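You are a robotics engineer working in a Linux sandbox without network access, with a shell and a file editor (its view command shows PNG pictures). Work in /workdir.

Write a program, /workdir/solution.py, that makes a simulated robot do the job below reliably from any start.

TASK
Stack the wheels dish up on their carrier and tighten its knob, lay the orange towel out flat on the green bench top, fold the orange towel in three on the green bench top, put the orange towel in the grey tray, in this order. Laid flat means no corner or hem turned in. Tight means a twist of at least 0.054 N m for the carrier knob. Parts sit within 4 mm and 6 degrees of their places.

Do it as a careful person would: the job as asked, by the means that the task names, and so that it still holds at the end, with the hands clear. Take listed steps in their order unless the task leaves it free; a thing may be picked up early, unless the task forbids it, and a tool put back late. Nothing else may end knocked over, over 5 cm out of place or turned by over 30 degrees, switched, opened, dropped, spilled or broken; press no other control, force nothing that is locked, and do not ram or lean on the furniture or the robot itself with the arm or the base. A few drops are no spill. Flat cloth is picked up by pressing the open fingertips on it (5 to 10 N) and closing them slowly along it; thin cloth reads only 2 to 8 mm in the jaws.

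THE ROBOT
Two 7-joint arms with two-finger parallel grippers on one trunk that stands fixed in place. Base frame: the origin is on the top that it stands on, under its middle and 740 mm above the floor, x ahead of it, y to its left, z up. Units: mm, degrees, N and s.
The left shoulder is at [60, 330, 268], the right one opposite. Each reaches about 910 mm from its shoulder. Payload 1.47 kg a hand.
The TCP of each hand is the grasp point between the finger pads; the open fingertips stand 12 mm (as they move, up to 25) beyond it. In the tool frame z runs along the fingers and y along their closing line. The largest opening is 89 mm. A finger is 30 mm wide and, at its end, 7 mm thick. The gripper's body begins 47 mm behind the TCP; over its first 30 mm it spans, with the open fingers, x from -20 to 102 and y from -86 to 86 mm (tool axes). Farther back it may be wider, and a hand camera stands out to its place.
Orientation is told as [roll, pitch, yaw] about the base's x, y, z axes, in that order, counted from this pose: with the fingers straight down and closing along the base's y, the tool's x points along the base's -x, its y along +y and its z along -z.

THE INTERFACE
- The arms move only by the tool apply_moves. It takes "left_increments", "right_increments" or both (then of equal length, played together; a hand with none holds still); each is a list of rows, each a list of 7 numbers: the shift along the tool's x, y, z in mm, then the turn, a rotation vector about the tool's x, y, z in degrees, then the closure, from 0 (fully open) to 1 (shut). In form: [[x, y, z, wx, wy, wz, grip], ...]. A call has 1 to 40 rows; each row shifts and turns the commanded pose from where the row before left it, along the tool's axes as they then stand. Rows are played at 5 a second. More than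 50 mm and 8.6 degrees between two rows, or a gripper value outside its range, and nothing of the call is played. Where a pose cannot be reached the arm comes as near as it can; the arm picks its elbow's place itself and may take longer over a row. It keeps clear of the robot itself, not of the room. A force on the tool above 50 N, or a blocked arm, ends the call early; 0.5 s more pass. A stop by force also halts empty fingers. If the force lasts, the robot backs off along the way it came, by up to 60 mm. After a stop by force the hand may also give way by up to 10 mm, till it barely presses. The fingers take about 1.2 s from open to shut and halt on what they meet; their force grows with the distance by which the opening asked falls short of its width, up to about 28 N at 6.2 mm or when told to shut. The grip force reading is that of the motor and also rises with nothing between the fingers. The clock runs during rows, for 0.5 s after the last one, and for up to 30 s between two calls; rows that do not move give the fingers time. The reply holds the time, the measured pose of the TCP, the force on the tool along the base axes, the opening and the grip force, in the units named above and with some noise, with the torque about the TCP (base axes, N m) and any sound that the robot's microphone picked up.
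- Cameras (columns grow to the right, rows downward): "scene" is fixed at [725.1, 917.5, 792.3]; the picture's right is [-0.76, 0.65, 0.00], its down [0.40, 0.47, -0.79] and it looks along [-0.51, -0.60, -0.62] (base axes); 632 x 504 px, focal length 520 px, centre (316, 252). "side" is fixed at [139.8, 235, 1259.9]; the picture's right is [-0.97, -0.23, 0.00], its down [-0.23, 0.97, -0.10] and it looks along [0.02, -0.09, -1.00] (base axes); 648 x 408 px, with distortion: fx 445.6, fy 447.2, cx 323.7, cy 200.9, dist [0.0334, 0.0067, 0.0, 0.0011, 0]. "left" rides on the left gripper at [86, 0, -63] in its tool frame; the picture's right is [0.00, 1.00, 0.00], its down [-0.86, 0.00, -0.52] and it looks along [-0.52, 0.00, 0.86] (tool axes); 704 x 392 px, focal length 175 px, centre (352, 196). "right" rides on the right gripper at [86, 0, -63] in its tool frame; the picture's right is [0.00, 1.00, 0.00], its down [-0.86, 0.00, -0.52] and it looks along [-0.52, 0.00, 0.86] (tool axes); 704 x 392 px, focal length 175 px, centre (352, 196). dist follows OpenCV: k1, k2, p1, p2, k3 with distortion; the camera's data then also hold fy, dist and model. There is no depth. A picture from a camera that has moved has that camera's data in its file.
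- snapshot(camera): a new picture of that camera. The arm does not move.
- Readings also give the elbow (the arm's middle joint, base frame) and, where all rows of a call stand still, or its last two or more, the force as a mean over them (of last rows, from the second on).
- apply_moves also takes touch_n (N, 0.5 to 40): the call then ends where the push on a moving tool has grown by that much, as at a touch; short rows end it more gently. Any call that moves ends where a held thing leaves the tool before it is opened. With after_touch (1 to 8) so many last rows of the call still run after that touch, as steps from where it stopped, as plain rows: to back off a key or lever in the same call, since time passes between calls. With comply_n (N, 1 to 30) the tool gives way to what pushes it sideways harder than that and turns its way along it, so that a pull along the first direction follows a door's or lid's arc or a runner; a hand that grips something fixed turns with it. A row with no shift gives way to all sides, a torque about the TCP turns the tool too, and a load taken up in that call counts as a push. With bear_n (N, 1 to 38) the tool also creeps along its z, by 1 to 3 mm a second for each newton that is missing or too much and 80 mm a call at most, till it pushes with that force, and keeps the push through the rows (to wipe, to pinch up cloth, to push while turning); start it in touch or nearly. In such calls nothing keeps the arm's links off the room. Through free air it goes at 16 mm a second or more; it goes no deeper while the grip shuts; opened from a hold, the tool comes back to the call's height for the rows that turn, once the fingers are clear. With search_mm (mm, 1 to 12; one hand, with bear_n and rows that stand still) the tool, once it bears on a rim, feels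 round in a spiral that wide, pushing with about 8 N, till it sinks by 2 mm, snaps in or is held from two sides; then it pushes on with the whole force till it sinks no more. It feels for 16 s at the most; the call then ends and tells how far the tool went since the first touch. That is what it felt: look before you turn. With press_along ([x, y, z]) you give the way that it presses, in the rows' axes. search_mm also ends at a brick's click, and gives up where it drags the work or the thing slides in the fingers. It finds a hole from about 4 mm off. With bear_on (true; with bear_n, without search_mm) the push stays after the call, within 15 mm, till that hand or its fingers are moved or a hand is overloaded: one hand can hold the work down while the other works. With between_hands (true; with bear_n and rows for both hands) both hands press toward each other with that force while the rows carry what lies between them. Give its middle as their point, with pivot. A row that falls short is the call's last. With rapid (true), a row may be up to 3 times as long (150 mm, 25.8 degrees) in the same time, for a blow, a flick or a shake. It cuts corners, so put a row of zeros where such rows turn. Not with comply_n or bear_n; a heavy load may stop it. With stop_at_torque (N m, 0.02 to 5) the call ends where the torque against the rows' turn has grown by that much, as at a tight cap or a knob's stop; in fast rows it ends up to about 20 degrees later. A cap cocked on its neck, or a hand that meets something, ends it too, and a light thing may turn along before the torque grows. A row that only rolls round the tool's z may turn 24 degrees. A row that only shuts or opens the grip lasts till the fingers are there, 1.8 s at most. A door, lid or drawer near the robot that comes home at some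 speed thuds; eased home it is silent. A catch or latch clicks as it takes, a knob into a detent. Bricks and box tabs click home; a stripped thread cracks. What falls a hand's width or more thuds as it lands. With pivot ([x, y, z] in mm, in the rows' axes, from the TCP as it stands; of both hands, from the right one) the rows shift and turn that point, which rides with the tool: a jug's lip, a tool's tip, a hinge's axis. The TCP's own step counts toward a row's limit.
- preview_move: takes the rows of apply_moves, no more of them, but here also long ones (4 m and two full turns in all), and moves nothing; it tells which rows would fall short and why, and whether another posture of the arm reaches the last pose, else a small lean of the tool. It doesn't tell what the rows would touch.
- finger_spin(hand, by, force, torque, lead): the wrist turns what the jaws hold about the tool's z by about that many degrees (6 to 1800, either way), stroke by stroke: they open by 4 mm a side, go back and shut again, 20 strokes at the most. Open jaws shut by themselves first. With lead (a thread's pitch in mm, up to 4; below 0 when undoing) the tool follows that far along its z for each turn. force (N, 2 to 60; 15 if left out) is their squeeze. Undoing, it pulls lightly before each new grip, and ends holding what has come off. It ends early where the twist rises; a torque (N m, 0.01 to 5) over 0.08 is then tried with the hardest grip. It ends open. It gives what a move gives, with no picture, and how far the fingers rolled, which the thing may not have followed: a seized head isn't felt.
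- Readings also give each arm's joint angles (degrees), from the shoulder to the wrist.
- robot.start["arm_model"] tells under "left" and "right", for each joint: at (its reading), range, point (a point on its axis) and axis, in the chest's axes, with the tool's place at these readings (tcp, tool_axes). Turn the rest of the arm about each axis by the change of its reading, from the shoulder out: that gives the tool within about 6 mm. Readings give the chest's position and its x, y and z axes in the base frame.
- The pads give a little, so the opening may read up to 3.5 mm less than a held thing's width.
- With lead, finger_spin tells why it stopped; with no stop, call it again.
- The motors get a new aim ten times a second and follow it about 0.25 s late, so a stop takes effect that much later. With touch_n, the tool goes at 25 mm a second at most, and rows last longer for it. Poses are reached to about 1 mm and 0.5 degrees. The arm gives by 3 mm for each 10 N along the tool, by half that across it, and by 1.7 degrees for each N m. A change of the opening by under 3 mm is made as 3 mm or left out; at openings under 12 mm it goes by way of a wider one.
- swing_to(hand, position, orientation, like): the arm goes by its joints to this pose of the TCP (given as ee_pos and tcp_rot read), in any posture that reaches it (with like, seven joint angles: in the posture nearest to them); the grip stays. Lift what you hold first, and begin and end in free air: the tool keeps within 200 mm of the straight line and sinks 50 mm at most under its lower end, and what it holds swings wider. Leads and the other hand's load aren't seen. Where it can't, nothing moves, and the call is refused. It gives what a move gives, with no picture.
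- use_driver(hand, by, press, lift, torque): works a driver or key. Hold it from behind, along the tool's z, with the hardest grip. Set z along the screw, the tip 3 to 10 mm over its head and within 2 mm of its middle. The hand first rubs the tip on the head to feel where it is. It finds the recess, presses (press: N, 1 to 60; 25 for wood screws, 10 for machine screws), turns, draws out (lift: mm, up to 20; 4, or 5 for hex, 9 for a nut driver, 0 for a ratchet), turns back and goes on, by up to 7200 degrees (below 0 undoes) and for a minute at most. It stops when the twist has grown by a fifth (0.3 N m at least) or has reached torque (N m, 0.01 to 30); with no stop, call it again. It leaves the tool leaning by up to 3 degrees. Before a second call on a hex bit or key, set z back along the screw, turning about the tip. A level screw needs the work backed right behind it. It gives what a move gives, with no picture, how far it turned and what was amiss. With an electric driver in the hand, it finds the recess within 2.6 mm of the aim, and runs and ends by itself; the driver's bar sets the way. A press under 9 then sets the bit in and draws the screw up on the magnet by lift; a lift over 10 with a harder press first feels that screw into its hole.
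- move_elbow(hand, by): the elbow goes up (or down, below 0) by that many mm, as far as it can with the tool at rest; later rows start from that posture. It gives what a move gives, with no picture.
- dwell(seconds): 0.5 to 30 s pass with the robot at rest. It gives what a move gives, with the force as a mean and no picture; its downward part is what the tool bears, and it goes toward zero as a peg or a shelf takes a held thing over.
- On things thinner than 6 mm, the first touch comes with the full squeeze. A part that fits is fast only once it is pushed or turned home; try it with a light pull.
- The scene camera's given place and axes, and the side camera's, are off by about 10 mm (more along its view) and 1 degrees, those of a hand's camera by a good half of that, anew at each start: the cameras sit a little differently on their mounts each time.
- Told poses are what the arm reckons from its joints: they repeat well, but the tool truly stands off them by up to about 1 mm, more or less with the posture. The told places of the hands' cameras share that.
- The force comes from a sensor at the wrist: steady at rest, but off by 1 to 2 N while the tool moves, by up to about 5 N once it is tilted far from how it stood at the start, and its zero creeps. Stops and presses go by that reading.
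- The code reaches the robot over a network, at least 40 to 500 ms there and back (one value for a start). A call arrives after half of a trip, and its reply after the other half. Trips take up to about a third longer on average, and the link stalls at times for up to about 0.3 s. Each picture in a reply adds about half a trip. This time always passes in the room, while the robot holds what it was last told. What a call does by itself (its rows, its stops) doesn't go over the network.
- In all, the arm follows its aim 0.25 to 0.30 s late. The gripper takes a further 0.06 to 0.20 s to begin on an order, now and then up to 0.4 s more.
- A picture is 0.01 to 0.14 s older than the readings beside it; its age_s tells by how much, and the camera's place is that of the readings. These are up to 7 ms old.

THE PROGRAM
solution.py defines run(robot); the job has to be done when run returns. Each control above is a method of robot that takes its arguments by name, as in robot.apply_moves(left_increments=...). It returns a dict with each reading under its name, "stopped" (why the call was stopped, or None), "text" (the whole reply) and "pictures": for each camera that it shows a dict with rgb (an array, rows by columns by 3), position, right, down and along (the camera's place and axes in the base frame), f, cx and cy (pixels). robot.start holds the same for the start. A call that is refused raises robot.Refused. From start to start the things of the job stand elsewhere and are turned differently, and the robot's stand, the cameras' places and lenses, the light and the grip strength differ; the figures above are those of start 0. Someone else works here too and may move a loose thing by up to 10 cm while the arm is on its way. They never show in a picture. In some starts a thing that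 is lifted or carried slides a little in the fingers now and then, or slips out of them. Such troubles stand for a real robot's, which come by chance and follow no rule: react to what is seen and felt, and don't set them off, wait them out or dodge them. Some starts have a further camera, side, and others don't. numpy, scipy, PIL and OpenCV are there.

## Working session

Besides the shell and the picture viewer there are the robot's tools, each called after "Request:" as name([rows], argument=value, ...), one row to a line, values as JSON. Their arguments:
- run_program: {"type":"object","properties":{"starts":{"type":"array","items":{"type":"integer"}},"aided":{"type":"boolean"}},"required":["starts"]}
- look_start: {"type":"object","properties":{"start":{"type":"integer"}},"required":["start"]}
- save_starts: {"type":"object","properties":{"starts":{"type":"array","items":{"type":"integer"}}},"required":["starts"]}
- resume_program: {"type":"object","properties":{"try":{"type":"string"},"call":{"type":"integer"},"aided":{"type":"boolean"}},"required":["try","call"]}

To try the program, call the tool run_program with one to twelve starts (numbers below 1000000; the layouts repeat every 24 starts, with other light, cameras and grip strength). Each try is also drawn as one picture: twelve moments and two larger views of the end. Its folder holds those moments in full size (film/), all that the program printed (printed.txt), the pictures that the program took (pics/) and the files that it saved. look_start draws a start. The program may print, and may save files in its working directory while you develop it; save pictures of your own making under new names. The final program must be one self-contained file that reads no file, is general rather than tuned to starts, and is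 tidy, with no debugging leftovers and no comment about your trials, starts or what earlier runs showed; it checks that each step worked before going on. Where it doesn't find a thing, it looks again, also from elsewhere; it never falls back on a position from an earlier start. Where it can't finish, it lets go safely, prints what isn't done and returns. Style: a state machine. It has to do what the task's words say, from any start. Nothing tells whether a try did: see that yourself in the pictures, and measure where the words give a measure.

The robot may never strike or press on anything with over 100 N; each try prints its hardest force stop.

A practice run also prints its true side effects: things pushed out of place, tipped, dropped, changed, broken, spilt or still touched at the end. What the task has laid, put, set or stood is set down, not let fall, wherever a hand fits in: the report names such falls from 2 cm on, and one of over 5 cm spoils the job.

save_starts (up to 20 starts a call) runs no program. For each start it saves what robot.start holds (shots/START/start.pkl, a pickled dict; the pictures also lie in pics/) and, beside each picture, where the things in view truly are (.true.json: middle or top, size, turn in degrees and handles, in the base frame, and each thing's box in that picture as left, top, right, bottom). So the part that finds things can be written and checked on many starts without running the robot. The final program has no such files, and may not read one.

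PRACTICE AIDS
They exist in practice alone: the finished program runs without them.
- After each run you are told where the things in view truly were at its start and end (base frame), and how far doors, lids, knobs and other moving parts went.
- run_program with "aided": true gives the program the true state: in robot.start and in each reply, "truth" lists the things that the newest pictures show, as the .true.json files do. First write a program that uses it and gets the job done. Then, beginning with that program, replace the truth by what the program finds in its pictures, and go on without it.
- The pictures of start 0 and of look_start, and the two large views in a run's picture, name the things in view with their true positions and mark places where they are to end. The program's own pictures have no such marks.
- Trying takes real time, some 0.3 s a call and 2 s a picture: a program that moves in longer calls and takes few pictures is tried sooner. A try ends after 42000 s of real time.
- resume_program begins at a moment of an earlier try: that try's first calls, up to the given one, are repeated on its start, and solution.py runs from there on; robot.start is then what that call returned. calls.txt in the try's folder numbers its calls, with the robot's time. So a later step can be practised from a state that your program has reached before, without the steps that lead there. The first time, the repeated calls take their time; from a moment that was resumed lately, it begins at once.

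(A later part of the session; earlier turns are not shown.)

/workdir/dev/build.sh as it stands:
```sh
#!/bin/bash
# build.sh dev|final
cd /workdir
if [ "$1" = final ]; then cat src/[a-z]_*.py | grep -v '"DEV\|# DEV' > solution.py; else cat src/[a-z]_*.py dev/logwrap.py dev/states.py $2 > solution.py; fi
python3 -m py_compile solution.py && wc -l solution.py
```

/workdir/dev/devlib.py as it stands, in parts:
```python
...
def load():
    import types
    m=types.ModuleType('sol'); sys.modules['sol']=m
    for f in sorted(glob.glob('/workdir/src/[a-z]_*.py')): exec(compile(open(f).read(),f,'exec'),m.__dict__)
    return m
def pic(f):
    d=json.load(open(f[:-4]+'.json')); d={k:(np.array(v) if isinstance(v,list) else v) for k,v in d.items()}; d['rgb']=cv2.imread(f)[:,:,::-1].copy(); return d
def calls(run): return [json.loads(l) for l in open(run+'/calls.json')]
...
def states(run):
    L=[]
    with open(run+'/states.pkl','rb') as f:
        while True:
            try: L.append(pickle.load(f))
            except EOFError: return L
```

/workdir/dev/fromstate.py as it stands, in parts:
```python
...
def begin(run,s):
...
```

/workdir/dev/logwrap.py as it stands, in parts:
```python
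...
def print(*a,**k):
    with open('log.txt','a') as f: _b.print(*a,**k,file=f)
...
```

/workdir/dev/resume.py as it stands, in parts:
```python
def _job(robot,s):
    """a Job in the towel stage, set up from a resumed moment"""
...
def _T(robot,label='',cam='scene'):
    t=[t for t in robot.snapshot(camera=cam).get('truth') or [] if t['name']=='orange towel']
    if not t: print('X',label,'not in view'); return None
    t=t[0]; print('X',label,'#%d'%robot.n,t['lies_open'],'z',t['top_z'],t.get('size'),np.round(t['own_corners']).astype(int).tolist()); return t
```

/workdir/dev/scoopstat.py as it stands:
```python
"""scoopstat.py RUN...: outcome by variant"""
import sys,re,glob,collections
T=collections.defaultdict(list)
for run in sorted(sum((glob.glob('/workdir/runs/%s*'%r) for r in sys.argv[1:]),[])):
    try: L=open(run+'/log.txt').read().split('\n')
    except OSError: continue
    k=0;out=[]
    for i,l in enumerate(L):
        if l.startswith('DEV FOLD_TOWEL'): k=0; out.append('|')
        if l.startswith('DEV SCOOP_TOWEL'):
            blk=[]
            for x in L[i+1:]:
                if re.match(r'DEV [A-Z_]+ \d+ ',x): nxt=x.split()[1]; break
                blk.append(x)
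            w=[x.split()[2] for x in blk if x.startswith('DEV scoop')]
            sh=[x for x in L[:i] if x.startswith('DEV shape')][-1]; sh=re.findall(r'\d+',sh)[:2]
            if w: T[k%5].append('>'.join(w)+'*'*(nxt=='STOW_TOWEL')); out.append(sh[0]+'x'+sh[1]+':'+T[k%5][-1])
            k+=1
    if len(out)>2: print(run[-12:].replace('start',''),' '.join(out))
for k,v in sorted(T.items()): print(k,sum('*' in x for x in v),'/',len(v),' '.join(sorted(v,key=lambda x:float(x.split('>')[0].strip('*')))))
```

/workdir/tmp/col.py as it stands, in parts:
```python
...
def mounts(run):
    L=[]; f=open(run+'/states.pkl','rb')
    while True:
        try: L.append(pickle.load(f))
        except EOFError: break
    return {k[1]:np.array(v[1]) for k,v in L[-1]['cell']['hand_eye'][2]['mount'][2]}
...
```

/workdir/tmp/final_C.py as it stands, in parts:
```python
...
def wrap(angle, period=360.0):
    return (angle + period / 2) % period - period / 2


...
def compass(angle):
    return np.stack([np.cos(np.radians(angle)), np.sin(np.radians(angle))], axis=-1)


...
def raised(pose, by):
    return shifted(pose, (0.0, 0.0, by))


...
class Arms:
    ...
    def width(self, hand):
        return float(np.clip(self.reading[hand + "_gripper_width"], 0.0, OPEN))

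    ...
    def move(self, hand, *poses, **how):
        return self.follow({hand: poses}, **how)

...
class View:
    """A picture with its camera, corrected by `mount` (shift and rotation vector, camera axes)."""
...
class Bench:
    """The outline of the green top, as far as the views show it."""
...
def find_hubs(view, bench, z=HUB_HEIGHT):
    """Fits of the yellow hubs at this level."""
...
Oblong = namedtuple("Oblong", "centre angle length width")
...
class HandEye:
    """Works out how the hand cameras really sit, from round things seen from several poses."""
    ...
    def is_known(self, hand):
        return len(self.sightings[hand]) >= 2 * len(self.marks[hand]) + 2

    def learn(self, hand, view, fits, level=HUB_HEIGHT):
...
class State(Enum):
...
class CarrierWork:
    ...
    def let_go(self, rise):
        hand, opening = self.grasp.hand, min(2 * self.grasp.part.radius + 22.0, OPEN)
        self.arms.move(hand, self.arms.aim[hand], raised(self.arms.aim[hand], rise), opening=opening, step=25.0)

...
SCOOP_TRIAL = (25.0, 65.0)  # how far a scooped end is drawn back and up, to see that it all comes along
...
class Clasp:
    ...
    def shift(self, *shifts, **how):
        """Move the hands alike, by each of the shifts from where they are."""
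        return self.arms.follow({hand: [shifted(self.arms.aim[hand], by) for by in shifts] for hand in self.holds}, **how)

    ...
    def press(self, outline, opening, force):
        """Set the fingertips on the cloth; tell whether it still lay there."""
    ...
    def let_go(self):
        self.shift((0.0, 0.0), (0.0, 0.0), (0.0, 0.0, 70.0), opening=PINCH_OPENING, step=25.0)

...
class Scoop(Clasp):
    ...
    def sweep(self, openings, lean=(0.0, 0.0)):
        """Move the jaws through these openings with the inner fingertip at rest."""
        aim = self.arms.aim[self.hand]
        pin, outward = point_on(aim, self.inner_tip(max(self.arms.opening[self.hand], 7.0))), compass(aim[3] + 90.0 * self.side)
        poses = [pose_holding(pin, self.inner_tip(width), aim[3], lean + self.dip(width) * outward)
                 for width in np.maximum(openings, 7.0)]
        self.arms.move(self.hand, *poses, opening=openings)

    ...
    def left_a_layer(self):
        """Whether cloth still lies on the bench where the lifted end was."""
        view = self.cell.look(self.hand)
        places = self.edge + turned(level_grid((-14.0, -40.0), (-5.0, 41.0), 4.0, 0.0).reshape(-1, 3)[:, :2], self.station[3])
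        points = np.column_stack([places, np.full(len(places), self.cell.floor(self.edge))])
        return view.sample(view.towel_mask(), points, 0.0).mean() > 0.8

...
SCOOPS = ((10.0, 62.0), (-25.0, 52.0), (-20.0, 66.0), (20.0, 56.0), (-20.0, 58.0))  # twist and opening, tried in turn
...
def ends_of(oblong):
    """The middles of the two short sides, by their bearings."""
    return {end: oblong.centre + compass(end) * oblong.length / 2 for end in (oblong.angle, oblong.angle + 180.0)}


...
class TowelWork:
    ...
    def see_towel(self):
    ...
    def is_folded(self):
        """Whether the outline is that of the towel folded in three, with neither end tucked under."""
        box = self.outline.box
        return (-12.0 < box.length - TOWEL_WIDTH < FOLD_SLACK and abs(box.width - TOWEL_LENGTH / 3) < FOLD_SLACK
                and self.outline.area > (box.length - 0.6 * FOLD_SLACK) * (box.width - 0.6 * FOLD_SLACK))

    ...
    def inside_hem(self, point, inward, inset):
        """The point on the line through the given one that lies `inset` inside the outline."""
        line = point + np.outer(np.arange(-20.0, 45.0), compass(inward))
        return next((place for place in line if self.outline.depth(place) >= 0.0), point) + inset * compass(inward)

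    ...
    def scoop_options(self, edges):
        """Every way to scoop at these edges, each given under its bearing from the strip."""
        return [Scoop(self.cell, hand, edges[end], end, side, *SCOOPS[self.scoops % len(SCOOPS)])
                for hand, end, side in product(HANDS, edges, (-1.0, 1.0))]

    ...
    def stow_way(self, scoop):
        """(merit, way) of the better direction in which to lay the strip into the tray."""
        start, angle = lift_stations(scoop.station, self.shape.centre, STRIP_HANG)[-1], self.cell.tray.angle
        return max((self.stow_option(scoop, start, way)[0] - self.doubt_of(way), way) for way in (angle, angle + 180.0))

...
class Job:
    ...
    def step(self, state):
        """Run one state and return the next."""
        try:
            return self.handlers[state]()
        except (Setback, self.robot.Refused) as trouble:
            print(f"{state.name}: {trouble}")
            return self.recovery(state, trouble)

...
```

```bash
cd /workdir && cat dev/resume.py dev/fromstate.py dev/xb.sh; for i in 10 11 12 13 14 15; do echo "--- x$i"; head -c 1800 dev/x$i.py; done; python3 dev/scoopstat.py 04 05 | cut -c1-400
```

```text
def _job(robot,s):
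    """a Job in the towel stage, set up from a resumed moment"""
    robot.start={**robot.dwell(seconds=0.5),'arm_model':_M['model']}
    job=Job(robot); cell=job.cell
    cell.hand_eye.mount={h:np.array(m) for h,m in _M[str(s)].items()}; cell.stacked=4; job.carrier.knob_is_tight=True
    b=cell.bench=Bench.__new__(Bench); lo,hi=_M['bench'][str(s)]
    b.corners=np.array([(lo[0],lo[1]),(hi[0],lo[1]),(hi[0],hi[1]),(lo[0],hi[1])],float); b.inward=turned(unit(np.roll(b.corners,-1,0)-b.corners),90.); b.low,b.high=np.array(lo),np.array(hi)
    cell.carrier=np.array(_M['carrier'][str(s)]); t=_M['tray'][str(s)]; cell.tray=Fit(np.array(t[:2]),t[2],0.,1.)
    return job
def _T(robot,label='',cam='scene'):
    t=[t for t in robot.snapshot(camera=cam).get('truth') or [] if t['name']=='orange towel']
    if not t: print('X',label,'not in view'); return None
    t=t[0]; print('X',label,'#%d'%robot.n,t['lies_open'],'z',t['top_z'],t.get('size'),np.round(t['own_corners']).astype(int).tolist()); return t
"""fromstate.py STATE steps RUN...: kinematic dry run from the last saved state of that name"""
import sys; sys.path.insert(0,'/workdir/dev')
from fakebot import *
exec(open('/workdir/dev/states.py').read().split('_step=Job.step')[0],S.__dict__)
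def begin(run,s):
    C=calls(run); r=[c['r'] for c in C if c['n']<=s['n'] and 'left_ee_pos' in c['r']][-1]
    start={**r,'arm_model':C[0]['r'].get('arm_model') or json.load(open('/workdir/dev/mounts.json'))['model']}
    class R: pass
    R.start=start; R.Refused=RuntimeError; job=S.Job(R); state=S._restore(job,s); c=job.cell
    F=Fake(c,start); F.w={h:min(c.arms.opening[h],88.9) for h in S.HANDS}; c.robot=c.arms.robot=job.robot=F; F.poly=np.array([[0,0],[1,0],[0,1.]])
    F.gap,F.j4=999,0; ik=F.ik
    def watch(h,null=0):
        ik(h,null); P,A=F.L[h].frames(F.q[h])[:2]; a=-S.SIDE[h]*A[3,0]
        F.gap=min(F.gap,P[3,0]+min(140-30*abs(a),154-85*a)); F.j4=max(F.j4,F.q[h][3])
    F.ik=watch
    return job,state,F
if __name__=='__main__':
  for run in sorted(sum((glob.glob('/workdir/runs/'+g) for g in sys.argv[3:]),[])):
    if not os.path.exists(run+"/states.pkl"): continue
    ss=[s for s in states(run) if s['state']==sys.argv[1]]
    if not ss: continue
    job,state,F=begin(run,ss[0]); log=[]; job.towel.clasp and setattr(job.towel.clasp,"ways_tried",[]); S.print=lambda *a:log.append(' '.join(map(str,a)).replace('DEV ',''))
    for k in range(int(sys.argv[2])):
        F.state=state.name; h=getattr(job.towel.clasp,'hand','right'); state=job.step(state); log.append('lean %s'%job.cell.arms.aim[h][4:].round())
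    print(run[-12:],state.name,'gap %.0f J4 %.0f el %d'%(F.gap,F.j4,getattr(F,'el',0)),' | '.join(log),F.warn or '')
#!/bin/bash
# xb.sh xfile : dev build for resume_program
cd /workdir; (echo -n "_M="; sed s/false/False/g dev/mounts.json; echo; cat dev/resume.py $1) > tmp/x.py; dev/build.sh dev tmp/x.py
--- x10
def _run(robot):
    job=_job(robot,3); cell,tw=job.cell,job.towel
    t=_T(robot,'flat'); cell.towel=np.array(t['centre'][:2]); tw.shape=Oblong(cell.towel,72.,355.,254.); tw.drags=1; tw.lifts=20
    state=State.CHECK_TOWEL
    for k in range(12):
        print('DEV',state.name,robot.n); new=job.step(state); _T(robot,state.name); 
        if new in (State.DONE,State.LIFT_TOWEL,State.FREE_HANDS) or state is State.CHECK_TRAY: break
        state=new
--- x11
def _parts(robot,label):
    T=[t for cam in ('scene',) for t in robot.snapshot(camera=cam).get('truth') or [] if t['name'] in('dish wheel','carrier knob')]
    print('X',label,robot.n,[(t['name'][-5:],t.get('tilt'),np.round(t['centre']).astype(int).tolist()) for t in T if t['centre'][2]<30 and (t.get('tilt',0)>3 or 'knob' in t['name'])])
def _run(robot):
    """tips a wheel and the knob over on purpose, then lets the program put them right"""
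    job=Job(robot); cw=job.carrier; cell=job.cell; state=State.SURVEY; rng=np.random.default_rng(int(abs(robot.start['right_ee_pos'][0])*10))
    todo={'wheel':2,'knob':int(rng.integers(1,3))}; sw,sk=cell.see_wheel,cell.see_knob
    def lie(f,name):
        def g(hand,near):
            seen,q=f(hand,near); print('X sees',name,q); return seen,(q or todo.get(name,0))
        return g
    Cell.see_wheel=staticmethod(lie(sw,'wheel')); Cell.see_knob=staticmethod(lie(sk,'knob'))
    for k in range(70):
        print('DEV',state.name,robot.n,cell.arms.reading['clock'],cell.stacked,cell.carrier)
        if state is State.TURN_OVER: todo.pop(cw.toppled.part.name,None)
        new=job.step(state)
        if state is State.TURN_OVER: _parts(robot,'after turn')
        state=new
        if state is State.CHECK_TOWEL or cell.arms.reading['clock']>_LIMIT: break
_LIMIT=620
--- x12
def _run(robot):
    job,state=_resumed(robot); w=job.carrier; arms=w.arms; hand=w.grasp.hand
    def yaws(r): return [x['yaw'] for x in r.get('truth') or [] if 'carrier' in x['name']]
    def tq(n=6):
        v=[]
        for _ in range(n): arms.rest(0.5); v.append(arms.reading[hand+'_wrist_torque'][2])
        return np.round(v,2).tolist(), round(float(np.mean(v)),3)
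    last,first=w.stroke_range(hand,arms.aim[hand]); print('range',last,first)
    w.roll_to(first,KNOB_GRIP_LEVEL); print('zero',tq())
    arms.grip(hand,0.0); print('gripped',tq(),arms.force(hand))
    def turn(n,by):
        out=[]
        for _ in range(n):
            p=arms.aim[hand].copy(); p[3]-=by; arms.move(hand,p,turn=4.0)
            out.append((arms.reading[hand+'_wrist_torque'][2],round(arms.force(hand)[2],1)))
        robot.snapshot(camera=hand); arms.rest(0.5); print(out,yaws(arms.reading))
    turn(12,8.0); turn(12,4.0); print('held',tq())
    for level in (0.05,0.06,0.07,0.08):
        arms.grip(hand,44.0); w.roll_to(first,KNOB_GRIP_LEVEL); arms.grip(hand,0.0)
        p=arms.aim[hand].copy(); p[3]-=40; s=arms.move(hand,p,turn=2.0,stop_at_torque=level)
        print(level,(s or '')[:40],round(first-arms.pose(hand)[3],1),arms.reading[hand+'_wrist_torque'][2],arms.force(hand))
    arms.grip(hand,44.0); w.roll_to(first,KNOB_GRIP_LEVEL); arms.grip(hand,0.0); turn(1,0.0)
    arms.move(hand,raised(arms.aim[hand],-1.8)); print('pressed',arms.force(hand),tq(3))
    turn(8,3.0); print('held',tq())
--- x13
import sys; sys.path.insert(0,'/workdir/dev'); sys.path.insert(0,'/workdir')
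from devlib import *
import solution as S, numpy as np
from scipy.spatial.transform import Rotation
for run in sys.argv[1:]:
    L=open('/workdir/runs/'+run+'/log.txt').read().split('\n')
    ns=[int(L[i+1].split()[2]) for i,l in enumerate(L) if 'no room for the elbow' in l]
    C={c['n']:c for c in calls('/workdir/runs/'+run)}
    for n in ns[:2]:
        r=C[n]['r']; h=C[n]['kw'].get('hand','left')
        pose=S.pose_of(r[h+'_ee_pos'],Rotation.from_euler('xyz',r[h+'_tcp_rot'],degrees=True).as_matrix()*[-1,1,-1])
        w,e,sp=S.posture(h,pose,S.axes_of(pose))
        print(run,n,h,pose.round(),'model wrist',w.round(),'elbow',e.round(),'spare',round(float(sp)),'real',np.round(r[h+'_elbow']),np.round(r[h+'_joint angles']))
--- x14
import sys; sys.path.insert(0,'/workdir/dev')
from fakebot import *
from devlib import calls
import re,glob
def posef(r,h):
    p=S.pose_of(r[h+'_ee_pos'],Rot.from_euler('xyz',r[h+'_tcp_rot'],degrees=True).as_matrix()*[-1,1,-1])
    bj=S.azimuth(h,p)+S.SIDE[h]*r[h+'_joint angles'][6]; p[3]=bj+S.wrap(p[3]-bj); return p
def gaps(L,h,q,poses):
    q=np.array(q,float); out=[]
    for pose,goal in zip(poses,S.axes_of(poses)):
        for part in (.34,.5,1,1):
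            P,A,t,R=L.frames(q); e=np.r_[pose[:3]-t,Rot.from_matrix(goal@R.T).as_rotvec()]; J=np.vstack([np.cross(A,t-P).T,A.T]); q+=part*np.degrees(np.linalg.pinv(J)@e).clip(-30,30)
        P,A=L.frames(q)[:2]; out.append(S.wall_gap(P[3],-S.SIDE[h]*A[3,0]))
    return np.array(out)
S.print=lambda *a:None
orig=S.wall_gap
for run in sys.argv[1:]:
    st=int(run.split('start')[1]); Ls=open('/workdir/runs/'+run+'/log.txt').read().split('\n')
    C={c['n']:c for c in calls('/workdir/runs/'+run)}
    c=truth_cell(st%24); c.wheels=[]; c.knob=None; c.stacked=4
    idx=[i for i,l in enumerate(Ls) if 'no room for the elbow' in l][:2]
    for i in idx:
        j=max(k for k in range(i) if Ls[k].startswith('DEV LAY_TOWEL')); f=lambda l:[float(x) for x in re.findall(r'-?\d+\.?\d*',l)]
        n=int(Ls[j].split()[2]); c.carrier=np.array(f(Ls[j])[-2:]); site=f(Ls[j+1]); way=f(Ls[j+2])[0]; last=f(Ls[j+3])
        r=C[n]['r']; hs=[h for h in S.HANDS if 1.15<r[h+'_gripper_width']<8]
        poses={h:posef(r,h) for h in hs}; tips=[S.point_on(poses[h],S.TIP) for h in hs]; hem=S.bearing(tips[0][:2]-tips[-1][:2]) if len(hs)==2 else poses[hs[0]][3]
        cl=S.Clasp(c,{h:S.Hold(poses[h][:2],hem) for h in hs},poses)
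        hang=254. if site[3]>254 else 356.
        lay=S.lay_stations(np.array(site[:2]),way,last[4],site[3],hang); lay[:,:2]+=--- x15
import sys; sys.path.insert(0,'/workdir/dev')
from fakebot import *
c=truth_cell(18)
for h,q in (('left',[25,-45,11,119,4,122,121]),('left',[-8,-42,-29,123,-10,128,51]),('right',[33,-49,14,162,13,88,-12]),('right',[31,-46,10,126,28,114,144]),('right',[17,-45,12,113,36,140,140])):
    L=c.arms.linkage[h]; q=np.array(q,float); n=L.off_the_wall(q); a,b,m=L.frames(q),L.frames(n),L.frames((q+n)/2)
    print(h,n.round(),a[0][3].round(),b[0][3].round(),'drift',(b[2]-a[2]).round(),'mid',(m[2]-(a[2]+b[2])/2).round(),'gap',[round(float(S.wall_gap(f[0][3],-S.SIDE[h]*f[1][3,0]))) for f in (a,b)])
print(c.robot.start['arm_model']['left']['range'])
040_304 | 274x134:12.0 265x137:6.0>4.7 264x137:4.7 268x135:6.8>4.4 257x139:3.9 256x139:12.0 | 270x128:7.3>6.8*
040_305 | 277x124:10.1 270x125:4.1 276x124:6.5>6.5*
040_306 | | 266x121:7.2>6.4*
040_307 | | 278x128:7.2>6.8*
040_316 | 262x118:10.4 258x119:6.5>5.9
040_328 | 257x117:13.3 259x120:9.2 262x120:7.2>6.4*
040_330 | | | 273x123:10.4 271x125:13.7 257x121:5.9>5.6*
040_331 | 264x117:8.1>5.2 254x119:7.2>6.8* | 263x119:5.6 260x119:6.4>6.0*
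/053_31 | 264x126:5.0 265x124:13.2 263x121:5.3 262x121:6.3>5.9*
/053_33 | 262x118:6.0>5.3 | 262x120:6.0>4.8 257x119:12.7 258x120:6.0>5.5*
/053_35 | 272x125:12.1 264x126:5.1 261x129:5.1 256x131:6.6>5.9*
/053_37 | 262x120:8.2>7.1 252x122:9.9 254x121:11.2 254x121:8.2>8.2*
/053_38 | 265x123:7.6>6.4 250x129:6.4>5.2 252x124:10.0 253x124:10.4 254x125:6.4>6.0*
/053_40 | 271x117:10.9 261x121:3.6 265x120:10.0 257x119:12.4 249x120:12.1 251x119:11.2 235x126:5.3 239x122:6.5>6.5*
0 13 / 29 5.0 5.6 6.0>5.3 6.0>4.8 6.5>6.1* 6.6>6.2* 6.7>6.3* 6.8>6.0* 6.8>6.5* 7.0>6.6* 7.2>6.9* 7.2>6.4* 7.2>6.8* 7.3>6.8* 7.5>7.2* 7.6>6.4 7.9>7.9* 8.0>7.1* 8.1>5.2 8.2>7.1 10.1 10.4 10.4 10.9 11.2 12.0 12.0 12.1 13.3
1 2 / 14 3.6 4.1 5.1 5.3 6.0>4.7 6.4>6.0* 6.4>5.2 6.5>5.9 7.2>6.8* 9.2 9.9 12.7 13.2 13.7
2 5 / 11 4.7 5.1 5.3 5.9>5.6* 6.0>5.5* 6.5>6.5* 6.5>6.5* 7.2>6.4* 10.0 10.0 11.2
3 3 / 6 6.3>5.9* 6.6>5.9* 6.8>4.4 8.2>8.2* 10.4 12.4
4 1 / 3 3.9 6.4>6.0* 12.1
```

```bash
cd /workdir && cat dev/devlib.py | head -60; python3 - <<'EOF'
import json
M=json.load(open('/workdir/dev/mounts.json')); print({k:(v if k not in('model',) else '') for k,v in list(M.items())[:3]}, list(M)); print(M['bench'],M['carrier'],M['tray'])
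EOF
sed -n '318,331p' runs/056_start57/calls.txt; grep -n snapshot runs/056_start57/calls.txt | wc -l; grep -n "class HandEye" -A50 src/b_vision.py; grep -n "class Bench" -A45 src/b_vision.py
```

```text
import sys,glob,json,os,pickle,numpy as np,cv2
np.set_printoptions(precision=1,suppress=True,linewidth=200)
def load():
    import types
    m=types.ModuleType('sol'); sys.modules['sol']=m
    for f in sorted(glob.glob('/workdir/src/[a-z]_*.py')): exec(compile(open(f).read(),f,'exec'),m.__dict__)
    return m
def pic(f):
    d=json.load(open(f[:-4]+'.json')); d={k:(np.array(v) if isinstance(v,list) else v) for k,v in d.items()}; d['rgb']=cv2.imread(f)[:,:,::-1].copy(); return d
def calls(run): return [json.loads(l) for l in open(run+'/calls.json')]
def shots(run):
    """(file, camera, last reading, truth, call number) for each snapshot of a run"""
    fs=[f for f in sorted(glob.glob(run+'/pics/*.png'),key=lambda f:int(os.path.basename(f).split('_')[0])) if '/000_' not in f]; out=[];k=0
    for c in calls(run):
        if 'left_ee_pos' in c['r']: last=c['r']
        if c['name']=='snapshot' and k<len(fs):
            out.append((fs[k],c['kw']['camera'],last,c['r'].get('truth'),c['n'])); k+=1
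    return out
def layout(s):
    th={}
    for f in glob.glob(f'/workdir/shots/{s}/pics/*.true.json'):
        for t in json.load(open(f))['things']:
            t.pop('box',None); th[json.dumps(t)]=t
    return list(th.values())
def grid(ims,cols):
    H=max(i.shape[0] for i in ims);W=max(i.shape[1] for i in ims)
    M=np.zeros((-(-len(ims)//cols)*H,cols*W,3),np.uint8)
    for k,i in enumerate(ims): M[k//cols*H:k//cols*H+i.shape[0],k%cols*W:k%cols*W+i.shape[1]]=i
    return M
def states(run):
    L=[]
    with open(run+'/states.pkl','rb') as f:
        while True:
            try: L.append(pickle.load(f))
            except EOFError: return L
{'3': {'left': [-1.212, -3.967, 3.823, 0.112, -0.099, -0.062], 'right': [-1.113, 1.712, 1.903, 0.261, 0.223, 0.139]}, '14': {'left': [7.142, -2.765, -1.589, 0.178, 0.341, 0.049], 'right': [-4.868, 3.193, 9.671, 0.119, -0.279, -0.024]}, '17': {'left': [-0.355, -1.932, 6.185, -0.063, 0.278, 0.041], 'right': [1.314, 0.09, -7.792, 0.096, 0.402, 0.064]}} ['3', '14', '17', '0', '2', '18', 'model', 'bench', 'carrier', 'tray']
{'3': [[-188.0, -870.0], [540.0, 434.0]], '14': [[-187.0, -867.0], [541.0, 432.0]], '17': [[-193.0, -677.0], [540.0, 629.0]], '0': [[-183.0, -569.0], [540.0, 729.0]], '2': [[-181.0, -868.0], [538.0, 432.0]], '18': [[-179.0, -469.0], [539.0, 828.0]]} {'3': [137.33222117, 76.11893064], '14': [205.82175791, -79.29379466], '17': [242.42498748, 198.30995228], '0': [353.89154472, 255.90859864], '2': [385.96532343, -47.22565069], '18': [246.77377574, 307.16033041]} {'3': [286.0, -557.0, 69.0], '14': [302.0, -621.0, 63.0], '17': [748.0, -164.0, 6.0], '0': [319.0, -248.0, 117.0], '2': [219.0, -614.0, 71.0], '18': [264.0, -128.0, 94.0]}
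318 674.2 s apply_moves
319 675.9 s apply_moves
320 679.0 s apply_moves
321 679.2 s snapshot
322 681.5 s apply_moves
323 681.7 s snapshot
324 684.2 s apply_moves
325 685.4 s move_elbow
326 686.7 s apply_moves
327 686.8 s snapshot
328 689.4 s apply_moves
329 690.9 s move_elbow
330 693.7 s apply_moves
331 693.9 s snapshot
160
443:class HandEye:
444-    """Works out how the hand cameras really sit, from round things seen from several poses."""
445-
446-    SPREAD = np.array([6.0, 6.0, 8.0, 0.8, 0.8, 0.8])
447-
448-    def __init__(self):
449-        self.mount = {hand: np.zeros(6) for hand in HANDS}
450-        self.marks = {hand: [] for hand in HANDS}
451-        self.sightings = {hand: [] for hand in HANDS}
452-
453-    def is_known(self, hand):
454-        return len(self.sightings[hand]) >= 2 * len(self.marks[hand]) + 2
455-
456-    def learn(self, hand, view, fits, level=HUB_HEIGHT):
457-        marks = self.marks[hand]
458-        for fit in fits:
459-            if fit.share < 0.85:
460-                continue
461-            gate = (0.03 if self.is_known(hand) else 0.12) * length(at_height(fit.centre, 0) - view.position)
462-            gaps = [length(mark - fit.centre) for mark in marks] + [gate]
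463-            index = int(np.argmin(gaps))
464-            if index == len(marks):
465-                marks.append(fit.centre)
466-            pixel = view.project(at_height(fit.centre, level))
467-            self.sightings[hand].append((index, level, *told_place(view.picture), pixel))
468-        if len(self.sightings[hand]) > len(marks):
469-            self.solve(hand, view)
470-
471-    def solve(self, hand, lens):
472-        index, levels, positions, axes, pixels = (np.array(column) for column in zip(*self.sightings[hand]))
473-
474-        def misses(unknowns):
475-            places, turns = mounted(positions, axes, unknowns[:6])
476-            marks = np.column_stack([unknowns[6:].reshape(-1, 2)[index], levels])
477-            local = ((marks - places)[:, None] @ turns)[:, 0]
478-            miss = (lens.middle + lens.focal * local[:, :2] / local[:, 2:] - pixels) / (0.25 + 40.0 / local[:, 2:])
479-            return np.concatenate([miss.ravel(), unknowns[:6] / self.SPREAD])
480-
481-        guess = np.concatenate([self.mount[hand], np.ravel(self.marks[hand])])
482-        answer = least_squares(misses, guess, loss="soft_l1", f_scale=2.0, max_nfev=25).x
483-        self.mount[hand], self.marks[hand] = answer[:6], list(answer[6:].reshape(-1, 2))
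161:class Bench:
162-    """The outline of the green top, as far as the views show it."""
163-
164-    def __init__(self, views):
165-        below = []
166-        for view in views:
167-            for patch in blobs(view.bench_mask(), 1500):
168-                points = view.on_plane(patch, 0.0)
169-                below.append(points[view.is_above(points)])
170-        if sum(map(len, below)) < 1500:
171-            raise Setback("the bench top is not in view")
172-        points = np.concatenate(below).astype(np.float32)
173-        hull = cv2.convexHull(points)
174-        self.corners, self.area = hull[:, 0].astype(float), cv2.contourArea(hull)
175-        self.inward = turned(unit(np.roll(self.corners, -1, 0) - self.corners), 90.0)
176-        self.low, self.high = self.corners.min(0), self.corners.max(0)
177-
178-    def margin(self, points):
179-        """How far inside the outline the points lie."""
180-        return (points[..., :2] @ self.inward.T - (self.corners * self.inward).sum(1)).min(-1)
181-
182-    def lane(self, points, way):
183-        """The points' places, a centimetre apart, as they go this way until the last of them has left the top."""
184-        places = points + np.arange(0.0, 900.0, 10.0)[:, None, None] * compass(way)
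185-        return places[:(self.margin(places) > 0.0).any(1).sum() + 1]
186-
187-
188-def ring_share(view, mask, centre, radius, z):
189-    """How much of a level circle the mask covers."""
190-    ring = centre + round_rim(radius)[0]
191-    return view.sample(mask, np.column_stack([ring, np.full(len(ring), z)]), 0.0).mean()
192-
193-
194-def find_hubs(view, bench, z=HUB_HEIGHT):
195-    """Fits of the yellow hubs at this level."""
196-    fits = []
197-    for patch in blobs(view.hub_mask(), 25):
198-        points = view.on_plane(patch, z)
199-        centre = (points.min(0) + points.max(0)) / 2
200-        if bench.margin(centre) > -10 and 28 < np.ptp(points, axis=0).max() < 65:
201-            fit = fit_hub(view, centre, z)
202-            if fit.share > 0.6 and -2.5 < fit.grown < 3.4 and all(length(fit.centre - f.centre) > 30 for f in fits):
203-                fits.append(fit)
204-    return fits
205-
206-
```

```bash
cd /workdir && cat > dev/remount.py <<'EOF'
"""remount.py RUN_startS: mounts, bench, carrier, tray of a final-build try, from its pictures -> dev/mounts.json"""
import sys; sys.path.insert(0,'/workdir/dev')
from devlib import *
m=load(); run='/workdir/runs/'+sys.argv[1]; s=sys.argv[1].split('start')[1]
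fs=[f for f in sorted(glob.glob(run+'/pics/*.png'),key=lambda f:int(os.path.basename(f).split('_')[0])) if '/000_' not in f]
ns=[int(l.split()[0]) for l in open(run+'/calls.txt') if 'snapshot' in l]
cam=lambda f:f[:-4].split('_')[-1]
H=m.HandEye(); B=m.Bench([m.View(pic(f),H.mount[cam(f)]) for f in fs[:4]])
for f in fs[4:12]:
    v=m.View(pic(f),H.mount[cam(f)]); H.learn(cam(f),v,m.find_hubs(v,B))
V=[m.View(pic(f),H.mount[cam(f)]) for f in fs[:4]]; B=m.Bench(V)
best=lambda F:max((x for v in V for x in F(v,B)),key=lambda x:x.share)
M=json.load(open('/workdir/dev/mounts.json')); M[s]={h:H.mount[h].round(3).tolist() for h in m.HANDS}; M['bench'][s]=[B.low.round().tolist(),B.high.round().tolist()]
M['carrier'][s]=best(m.find_carriers).centre.tolist(); t=best(m.find_trays); M['tray'][s]=[*t.centre.tolist(),float(t.angle)]
json.dump(M,open('/workdir/dev/mounts.json','w')); print(M[s],M['bench'][s],M['carrier'][s],M['tray'][s],[H.is_known(h) for h in m.HANDS])
print(' '.join('%s=%d'%(os.path.basename(f)[:-4],n) for f,n in zip(fs,ns))[-int(sys.argv[2]):] if sys.argv[2:] else '')
EOF
python3 dev/remount.py 056_start57 1500 | cut -c1-400
```

```text
{'left': [-3.188, -1.336, -8.253, -0.075, 0.072, 0.155], 'right': [2.802, -3.883, -2.238, 0.025, -0.283, -0.237]} [[-185.0, -770.0], [543.0, 531.0]] [346.55042615895354, 340.51033699650367] [304.16777116085075, -460.1688279921065, -12.976902413136553] [True, True]
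=220 263_right=226 266_left=229 293_left=253 295_left=255 313_right=271 317_left=275 333_right=289 335_right=291 337_right=293 340_left=296 356_right=310 358_right=312 360_right=314 362_left=316 367_right=321 369_right=323 374_right=327 378_left=331 388_right=340 390_right=342 392_right=344 403_right=355 405_right=357 416_right=367 418_right=369 428_right=379 430_right=381 441_right=391 443_right=
```

```bash
cd /workdir && cat > dev/x17.py <<'EOF'
def _run(robot):
    job=_job(robot,57); cell,tw=job.cell,job.towel; arms=cell.arms
    cell.towel=np.array([445.,20.]); tw.shape=Oblong(cell.towel,92.,260.,120.); tw.is_pleated=tw.was_flat=True
    state=State.CHECK_TOWEL
    for k in range(24):
        print('DEV',state.name,robot.n,0); new=job.step(state)
        if state is State.CHECK_TOWEL: _T(robot,state.name)
        if new in (State.DONE,State.LIFT_TOWEL,State.FREE_HANDS) or state is State.CHECK_TRAY: break
        state=new
EOF
dev/xb.sh dev/x17.py
```

```text
2652 solution.py
```

Request:
resume_program(try="056_start57", call=339, aided=true)

```text
start 57: the program ran to its end; ended at 860 s after 90 calls; force stops 0; side effects: none; picture: runs/057_start57/film.png
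truly, at the start (base frame, mm): wheel carrier middle [344.0, 340.0, 64.0], turned -38.0 degrees; dish wheel middle [314.0, 104.0, 13.0], turned -18.0 degrees; dish wheel middle [501.0, 162.0, 13.0], turned -23.0 degrees; dish wheel middle [461.0, 73.0, 13.0], turned 79.0 degrees; dish wheel middle [215.0, 207.0, 13.0], turned 64.0 degrees; carrier knob middle [248.0, 19.0, 9.0], turned 81.0 degrees; orange towel middle [301.0, -174.0, 16.0], its own corners [[257.0, -247.0, 1.0], [229.0, -150.0, 1.0], [427.0, -162.0, 1.0], [375.0, -291.0, 1.0]], 37% lying open; green bench top top [180.0, -120.0, 0.0], turned 90.0 degrees; grey tray top [303.0, -460.0, 4.0], turned 77.0 degrees; grey tray middle [303.0, -460.0, 13.0], turned 77.0 degrees
truly, at the end (base frame, mm): wheel carrier middle [344.0, 338.0, 64.0], turned -63.0 degrees; dish wheel middle [344.0, 338.0, 79.0], turned -43.0 degrees; dish wheel middle [344.0, 337.0, 53.0], turned -48.0 degrees; dish wheel middle [344.0, 337.0, 105.0], turned 52.0 degrees; dish wheel middle [344.0, 338.0, 27.0], turned 50.0 degrees; carrier knob middle [344.0, 338.0, 126.0], turned 91.0 degrees; orange towel middle [303.0, -460.0, 9.0], its own corners [[189.0, -411.0, 5.0], [433.0, -437.0, 5.0], [426.0, -526.0, 12.0], [173.0, -503.0, 16.0]], 35% lying open; green bench top top [180.0, -120.0, 0.0], turned 90.0 degrees; grey tray top [303.0, -460.0, 4.0], turned 77.0 degrees; grey tray middle [303.0, -460.0, 13.0], turned 77.0 degrees
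```

```bash
cd /workdir && grep -v 'outline\|carry' runs/057_start57/log.txt | cut -c1-170
```

```text
DEV CHECK_TOWEL 1 0
DEV shape [274. 124.] 0.929
X CHECK_TOWEL #4 0.36 z 18.0 None [[468, 173, 1], [489, -83, 1], [401, -105, 8], [371, 146, 15]]
DEV SCOOP_TOWEL 4 0
DEV stow right 94 0 [ -2. 167.]
DEV pinch [array([438., 141.,  22.,  14.,  -1.,   3.])]
DEV scoop 4.5
DEV CHECK_TOWEL 17 0
DEV shape [267. 124.] 0.921
X CHECK_TOWEL #20 0.36 z 19.0 None [[468, 178, 1], [486, -74, 1], [397, -94, 8], [370, 156, 11]]
DEV SCOOP_TOWEL 20 0
DEV stow right 93 0 [ -3. 167.]
DEV pinch [array([421., 164.,  23., -22.,   1.,   4.])]
DEV scoop 3.8
DEV CHECK_TOWEL 30 0
DEV shape [265. 122.] 0.928
X CHECK_TOWEL #33 0.36 z 15.0 None [[461, 173, 6], [484, -75, 1], [395, -93, 8], [370, 156, 3]]
DEV SCOOP_TOWEL 33 0
DEV stow right 92 0 [ -3. 167.]
DEV pinch [array([424., 145.,  21., -18.,   1.,   3.])]
DEV scoop 11.9
DEV CHECK_TOWEL 44 0
DEV shape [267. 119.] 0.927
X CHECK_TOWEL #47 0.34 z 27.0 None [[449, 154, 1], [477, -85, 1], [385, -97, 11], [374, 155, 12]]
DEV SCOOP_TOWEL 47 0
DEV stow right 90 0 [ -2. 167.]
DEV pinch [array([442., 140.,  23.,  20.,  -1.,   3.])]
DEV scoop 4.5
DEV CHECK_TOWEL 57 0
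DEV shape [265. 119.] 0.939
X CHECK_TOWEL #60 0.36 z 22.0 None [[464, 128, 1], [478, -92, 1], [387, -106, 10], [375, 149, 9]]
DEV SCOOP_TOWEL 60 0
DEV stow right 90 0 [ -3. 167.]
DEV pinch [array([423., 133.,  22., -20.,   1.,   3.])]
DEV scoop 5.6
DEV CHECK_TOWEL 70 0
DEV shape [262. 119.] 0.935
X CHECK_TOWEL #73 0.34 z 31.0 None [[462, 139, 1], [476, -95, 1], [384, -105, 11], [377, 148, 13]]
DEV SCOOP_TOWEL 73 0
DEV stow right 90 0 [ -2. 167.]
DEV pinch [array([439., 125.,  22.,  10.,  -1.,   3.])]
DEV scoop 6.6
DEV scoop 6.3
DEV left 0.0 82
DEV STOW_TOWEL 83 0
DEV CHECK_TRAY 88 0
DEV shape [266. 126.] 0.938
```

```bash
cd /workdir && python3 - <<'EOF'
import json
C=[json.loads(l) for l in open('runs/057_start57/calls.json')]
print([(c['n'],c['wall']) for c in C[::10]])
EOF
cat > dev/ends.py <<'EOF'
"""ends.py RUN...: merit of the best scoop at each end, at the first scoop of each try"""
import sys; sys.path.insert(0,'/workdir/dev')
from fromstate import *
S.print=lambda *a:None
for run in sorted(sum((glob.glob('/workdir/runs/'+g+'*') for g in sys.argv[1:]),[])):
    if not os.path.exists(run+"/states.pkl"): continue
    ss=[s for s in states(run) if s['state']=='SCOOP_TOWEL']
    if not ss: continue
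    try:
        job,state,F=begin(run,ss[0]); tw=job.towel; tw.ways_tried=[]
        edges={end:tw.inside_hem(e,end+180.,0.) for end,e in S.ends_of(tw.shape).items()}
        O=[(round(S.wrap(s.station[3])),s.hand[0],round(s.score),round(tw.stow_way(s)[0])) for s in tw.scoop_options(edges)]
        print(run[-12:],tw.shape.centre.round(),[sorted([o[1:] for o in O if o[0]==e],key=lambda o:-o[1]-o[2])[:2] for e in sorted({o[0] for o in O})])
    except Exception as e: print(run,repr(e))
EOF
python3 dev/ends.py 053 057 | cut -c1-200
```

```text
[(0, 1518.5), (10, 1535.8), (20, 1579.4), (30, 1625.7), (40, 1643.3), (50, 1699.0), (60, 1738.5), (70, 1780.2), (80, 1816.1), (90, 1915.0)]
/053_start26 [159.  68.] [[('r', 0, -1), ('r', -42, -3)], [('r', -10, -1), ('r', -10, -4)]]
/053_start31 [451. -16.] [[('r', 0, -2), ('l', 0, -4)], [('r', 0, -1), ('r', 0, -2)]]
/053_start32 [460. -12.] [[('r', 0, -3), ('l', 0, -4)], [('l', 0, -3), ('r', 0, -3)]]
/053_start33 [404.  11.] [[('r', 0, -3), ('r', -28, -3)], [('r', 0, -2), ('r', 0, -6)]]
/053_start34 [170.  77.] [[('r', 0, -2), ('r', -7, -3)], [('r', 0, -2), ('r', 0, -6)]]
/053_start35 [317. -28.] [[('r', 0, -1), ('r', 0, -1)], [('r', 0, 0), ('r', 0, -1)]]
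/053_start36 [430.  18.] [[('r', 0, -1), ('r', -8, -3)], [('r', 0, -1), ('r', 0, -5)]]
/053_start37 [ 369. -179.] [[('r', 0, -2), ('r', 0, -2)], [('r', 0, -3), ('r', 0, -6)]]
/053_start38 [404. 251.] [[('r', 0, -1), ('l', 0, -167)], [('l', 0, -170), ('l', 0, -171)]]
/053_start39 [409. -14.] [[('r', 0, -2), ('l', 0, -4)], [('r', 0, -2), ('r', 0, -2)]]
/053_start40 [218. -65.] [[('l', 0, -4), ('l', 0, -23)], [('l', -12, -4), ('r', -12, -7)]]
/053_start41 [410.   3.] [[('l', -109, -2), ('r', -109, -3)], [('l', 0, -2), ('r', 0, -3)]]
/057_start57 [440.  37.] [[('r', 0, -3), ('r', -47, -3)], [('r', 0, -2), ('r', 0, -6)]]
```

```bash
cd /workdir && cat > dev/x18.py <<'EOF'
def _run(robot):
    job=_job(robot,57); cell,tw=job.cell,job.towel; arms=cell.arms
    rng=np.random.default_rng(int(_time.time()*1000)%100000)
    cell.towel=np.array([445.,20.]); tw.shape=Oblong(cell.towel,92.,260.,120.); tw.is_pleated=tw.was_flat=True
    first=int(rng.integers(2))
    for k in range(10):
        tw.see_towel(); ok=tw.is_folded()
        if not ok and tw.shape.length<235: break
        edges={end:tw.inside_hem(e,end+180.,0.) for end,e in ends_of(tw.shape).items()}
        end=sorted(edges,key=lambda e:edges[e][1])[(k+first)%2]; tw.scoops=int(rng.integers(5))
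        s=max(tw.scoop_options({end:edges[end]}),key=lambda s:s.score+5*(s.hand=='right'))
        s.press(tw.outline,s.opening,7.); s.sweep([*np.arange(s.opening-4.,13.,-4.),0.,0.]); W=[arms.width(s.hand)]
        for o in (24.,34.):
            if W[-1]>8.7:
                s.sweep([*np.arange(16.,o,8.),o,o]); s.sweep([*np.arange(o-4.,13.,-4.),0.,0.]); W.append(arms.width(s.hand))
        shut=arms.aim[s.hand]; tr=''
        if W[-1]>5.7:
            s.shift((*(-SCOOP_TRIAL[0]*compass(s.station[3])),SCOOP_TRIAL[1]),step=16.); tr=(arms.width(s.hand),bool(s.left_a_layer()),robot.n)
        print('X',k,round(end),SCOOPS[tw.scoops],np.round(tw.shape[2:]),W,tr)
        arms.move(s.hand,raised(shut,2.),step=16.); s.let_go(s.opening+8.)
EOF
dev/xb.sh dev/x18.py
```

```text
2663 solution.py
```

Request:
resume_program(try="056_start57", call=339, aided=true)

```text
start 57: the program ran to its end; ended at 931 s after 128 calls; force stops 0; side effects: none; picture: runs/058_start57/film.png
truly, at the start (base frame, mm): wheel carrier middle [344.0, 340.0, 64.0], turned -38.0 degrees; dish wheel middle [314.0, 104.0, 13.0], turned -18.0 degrees; dish wheel middle [501.0, 162.0, 13.0], turned -23.0 degrees; dish wheel middle [461.0, 73.0, 13.0], turned 79.0 degrees; dish wheel middle [215.0, 207.0, 13.0], turned 64.0 degrees; carrier knob middle [248.0, 19.0, 9.0], turned 81.0 degrees; orange towel middle [301.0, -174.0, 16.0], its own corners [[257.0, -247.0, 1.0], [229.0, -150.0, 1.0], [427.0, -162.0, 1.0], [375.0, -291.0, 1.0]], 37% lying open; green bench top top [180.0, -120.0, 0.0], turned 90.0 degrees; grey tray top [303.0, -460.0, 4.0], turned 77.0 degrees; grey tray middle [303.0, -460.0, 13.0], turned 77.0 degrees
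truly, at the end (base frame, mm): wheel carrier middle [344.0, 338.0, 64.0], turned -63.0 degrees; dish wheel middle [344.0, 338.0, 79.0], turned -43.0 degrees; dish wheel middle [344.0, 337.0, 53.0], turned -48.0 degrees; dish wheel middle [344.0, 337.0, 105.0], turned 52.0 degrees; dish wheel middle [344.0, 338.0, 27.0], turned 50.0 degrees; carrier knob middle [344.0, 338.0, 126.0], turned 91.0 degrees; orange towel middle [443.0, -10.0, 6.0], its own corners [[495.0, 89.0, 1.0], [440.0, -133.0, 2.0], [375.0, -117.0, 1.0], [413.0, 113.0, 5.0]], 32% lying open; green bench top top [180.0, -120.0, 0.0], turned 90.0 degrees; grey tray top [303.0, -460.0, 4.0], turned 77.0 degrees
```

Request:
resume_program(try="056_start57", call=339, aided=true)

```text
start 57: the program ran to its end; ended at 932 s after 138 calls; force stops 0; side effects: none; picture: runs/059_start57/film.png
truly, at the start (base frame, mm): wheel carrier middle [344.0, 340.0, 64.0], turned -38.0 degrees; dish wheel middle [314.0, 104.0, 13.0], turned -18.0 degrees; dish wheel middle [501.0, 162.0, 13.0], turned -23.0 degrees; dish wheel middle [461.0, 73.0, 13.0], turned 79.0 degrees; dish wheel middle [215.0, 207.0, 13.0], turned 64.0 degrees; carrier knob middle [248.0, 19.0, 9.0], turned 81.0 degrees; orange towel middle [301.0, -174.0, 16.0], its own corners [[257.0, -247.0, 1.0], [229.0, -150.0, 1.0], [427.0, -162.0, 1.0], [375.0, -291.0, 1.0]], 37% lying open; green bench top top [180.0, -120.0, 0.0], turned 90.0 degrees; grey tray top [303.0, -460.0, 4.0], turned 77.0 degrees; grey tray middle [303.0, -460.0, 13.0], turned 77.0 degrees
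truly, at the end (base frame, mm): wheel carrier middle [344.0, 338.0, 64.0], turned -63.0 degrees; dish wheel middle [344.0, 338.0, 79.0], turned -43.0 degrees; dish wheel middle [344.0, 337.0, 53.0], turned -48.0 degrees; dish wheel middle [344.0, 337.0, 105.0], turned 52.0 degrees; dish wheel middle [344.0, 338.0, 27.0], turned 50.0 degrees; carrier knob middle [344.0, 338.0, 126.0], turned 91.0 degrees; orange towel middle [444.0, 31.0, 6.0], its own corners [[462.0, 134.0, 1.0], [465.0, -75.0, 1.0], [398.0, -88.0, 4.0], [393.0, 150.0, 3.0]], 33% lying open; green bench top top [180.0, -120.0, 0.0], turned 90.0 degrees; grey tray top [303.0, -460.0, 4.0], turned 77.0 degrees; grey tray middle [303.0, -460.0, 13.0], turned 77.0 degrees
```

Request:
resume_program(try="056_start57", call=339, aided=true)

```text
start 57: the program ran to its end; ended at 924 s after 128 calls; force stops 0; side effects: none; picture: runs/060_start57/film.png
truly, at the start (base frame, mm): wheel carrier middle [344.0, 340.0, 64.0], turned -38.0 degrees; dish wheel middle [314.0, 104.0, 13.0], turned -18.0 degrees; dish wheel middle [501.0, 162.0, 13.0], turned -23.0 degrees; dish wheel middle [461.0, 73.0, 13.0], turned 79.0 degrees; dish wheel middle [215.0, 207.0, 13.0], turned 64.0 degrees; carrier knob middle [248.0, 19.0, 9.0], turned 81.0 degrees; orange towel middle [301.0, -174.0, 16.0], its own corners [[257.0, -247.0, 1.0], [229.0, -150.0, 1.0], [427.0, -162.0, 1.0], [375.0, -291.0, 1.0]], 37% lying open; green bench top top [180.0, -120.0, 0.0], turned 90.0 degrees; grey tray top [303.0, -460.0, 4.0], turned 77.0 degrees; grey tray middle [303.0, -460.0, 13.0], turned 77.0 degrees
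truly, at the end (base frame, mm): wheel carrier middle [344.0, 338.0, 64.0], turned -63.0 degrees; dish wheel middle [344.0, 338.0, 79.0], turned -43.0 degrees; dish wheel middle [344.0, 337.0, 53.0], turned -48.0 degrees; dish wheel middle [344.0, 337.0, 105.0], turned 52.0 degrees; dish wheel middle [344.0, 338.0, 27.0], turned 50.0 degrees; carrier knob middle [344.0, 338.0, 126.0], turned 91.0 degrees; orange towel middle [461.0, -9.0, 8.0], its own corners [[515.0, 100.0, 1.0], [484.0, -103.0, 1.0], [399.0, -120.0, 1.0], [429.0, 112.0, 12.0]], 32% lying open; green bench top top [180.0, -120.0, 0.0], turned 90.0 degrees; grey tray top [303.0, -460.0, 4.0], turned 77.0 degrees
```

```bash
cd /workdir && for r in 058 059 060; do echo $r; grep '^X\|Error\|Trace' runs/${r}_start57/log.txt | cut -c1-150; done
```

```text
058
X 0 -86 (-25.0, 52.0) [274. 124.] [10.5, 10.1, 3.5] 
X 1 85 (10.0, 62.0) [270. 126.] [4.9] 
X 2 266 (-20.0, 58.0) [262. 126.] [3.8] 
X 3 84 (20.0, 56.0) [266. 121.] [4.5] 
X 4 266 (20.0, 56.0) [257. 126.] [13.3, 12.9, 9.4] (6.3, False, 67)
X 5 84 (-20.0, 58.0) [252. 119.] [5.2] 
X 6 264 (-20.0, 66.0) [246. 127.] [5.9] (4.9, False, 91)
X 7 79 (-20.0, 58.0) [250. 118.] [4.9] 
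X 8 260 (-25.0, 52.0) [250. 123.] [5.2] 
X 9 74 (-20.0, 58.0) [260. 121.] [5.2] 
059
X 0 94 (-25.0, 52.0) [274. 124.] [6.6] (6.3, False, 14)
X 1 -87 (20.0, 56.0) [265. 126.] [4.5] 
X 2 94 (-25.0, 52.0) [272. 124.] [6.3] (6.3, False, 40)
X 3 -88 (-20.0, 66.0) [273. 126.] [6.3] (5.9, False, 53)
X 4 85 (10.0, 62.0) [265. 123.] [8.8, 7.7] (6.6, False, 69)
X 5 267 (20.0, 56.0) [253. 128.] [8.4] (7.7, False, 83)
X 6 86 (-25.0, 52.0) [253. 126.] [7.3] (6.3, False, 96)
X 7 265 (20.0, 56.0) [258. 129.] [6.3] (5.9, False, 108)
X 8 87 (20.0, 56.0) [249. 126.] [7.3] (6.6, False, 122)
X 9 266 (-25.0, 52.0) [247. 134.] [7.3] (7.3, False, 135)
060
X 0 -86 (-20.0, 58.0) [274. 124.] [6.6] (4.5, False, 10)
X 1 85 (10.0, 62.0) [270. 126.] [4.9] 
X 2 265 (-20.0, 66.0) [258. 125.] [5.2] 
X 3 78 (20.0, 56.0) [258. 122.] [4.9] 
X 4 258 (-25.0, 52.0) [252. 126.] [5.9] (4.9, False, 60)
X 5 78 (10.0, 62.0) [254. 126.] [11.5, 4.5] 
X 6 262 (-20.0, 66.0) [256. 127.] [4.9] 
X 7 80 (-20.0, 58.0) [252. 125.] [7.7] (7.3, False, 98)
X 8 260 (20.0, 56.0) [248. 125.] [5.9] (5.9, False, 111)
X 9 80 (20.0, 56.0) [254. 125.] [5.6] 
```

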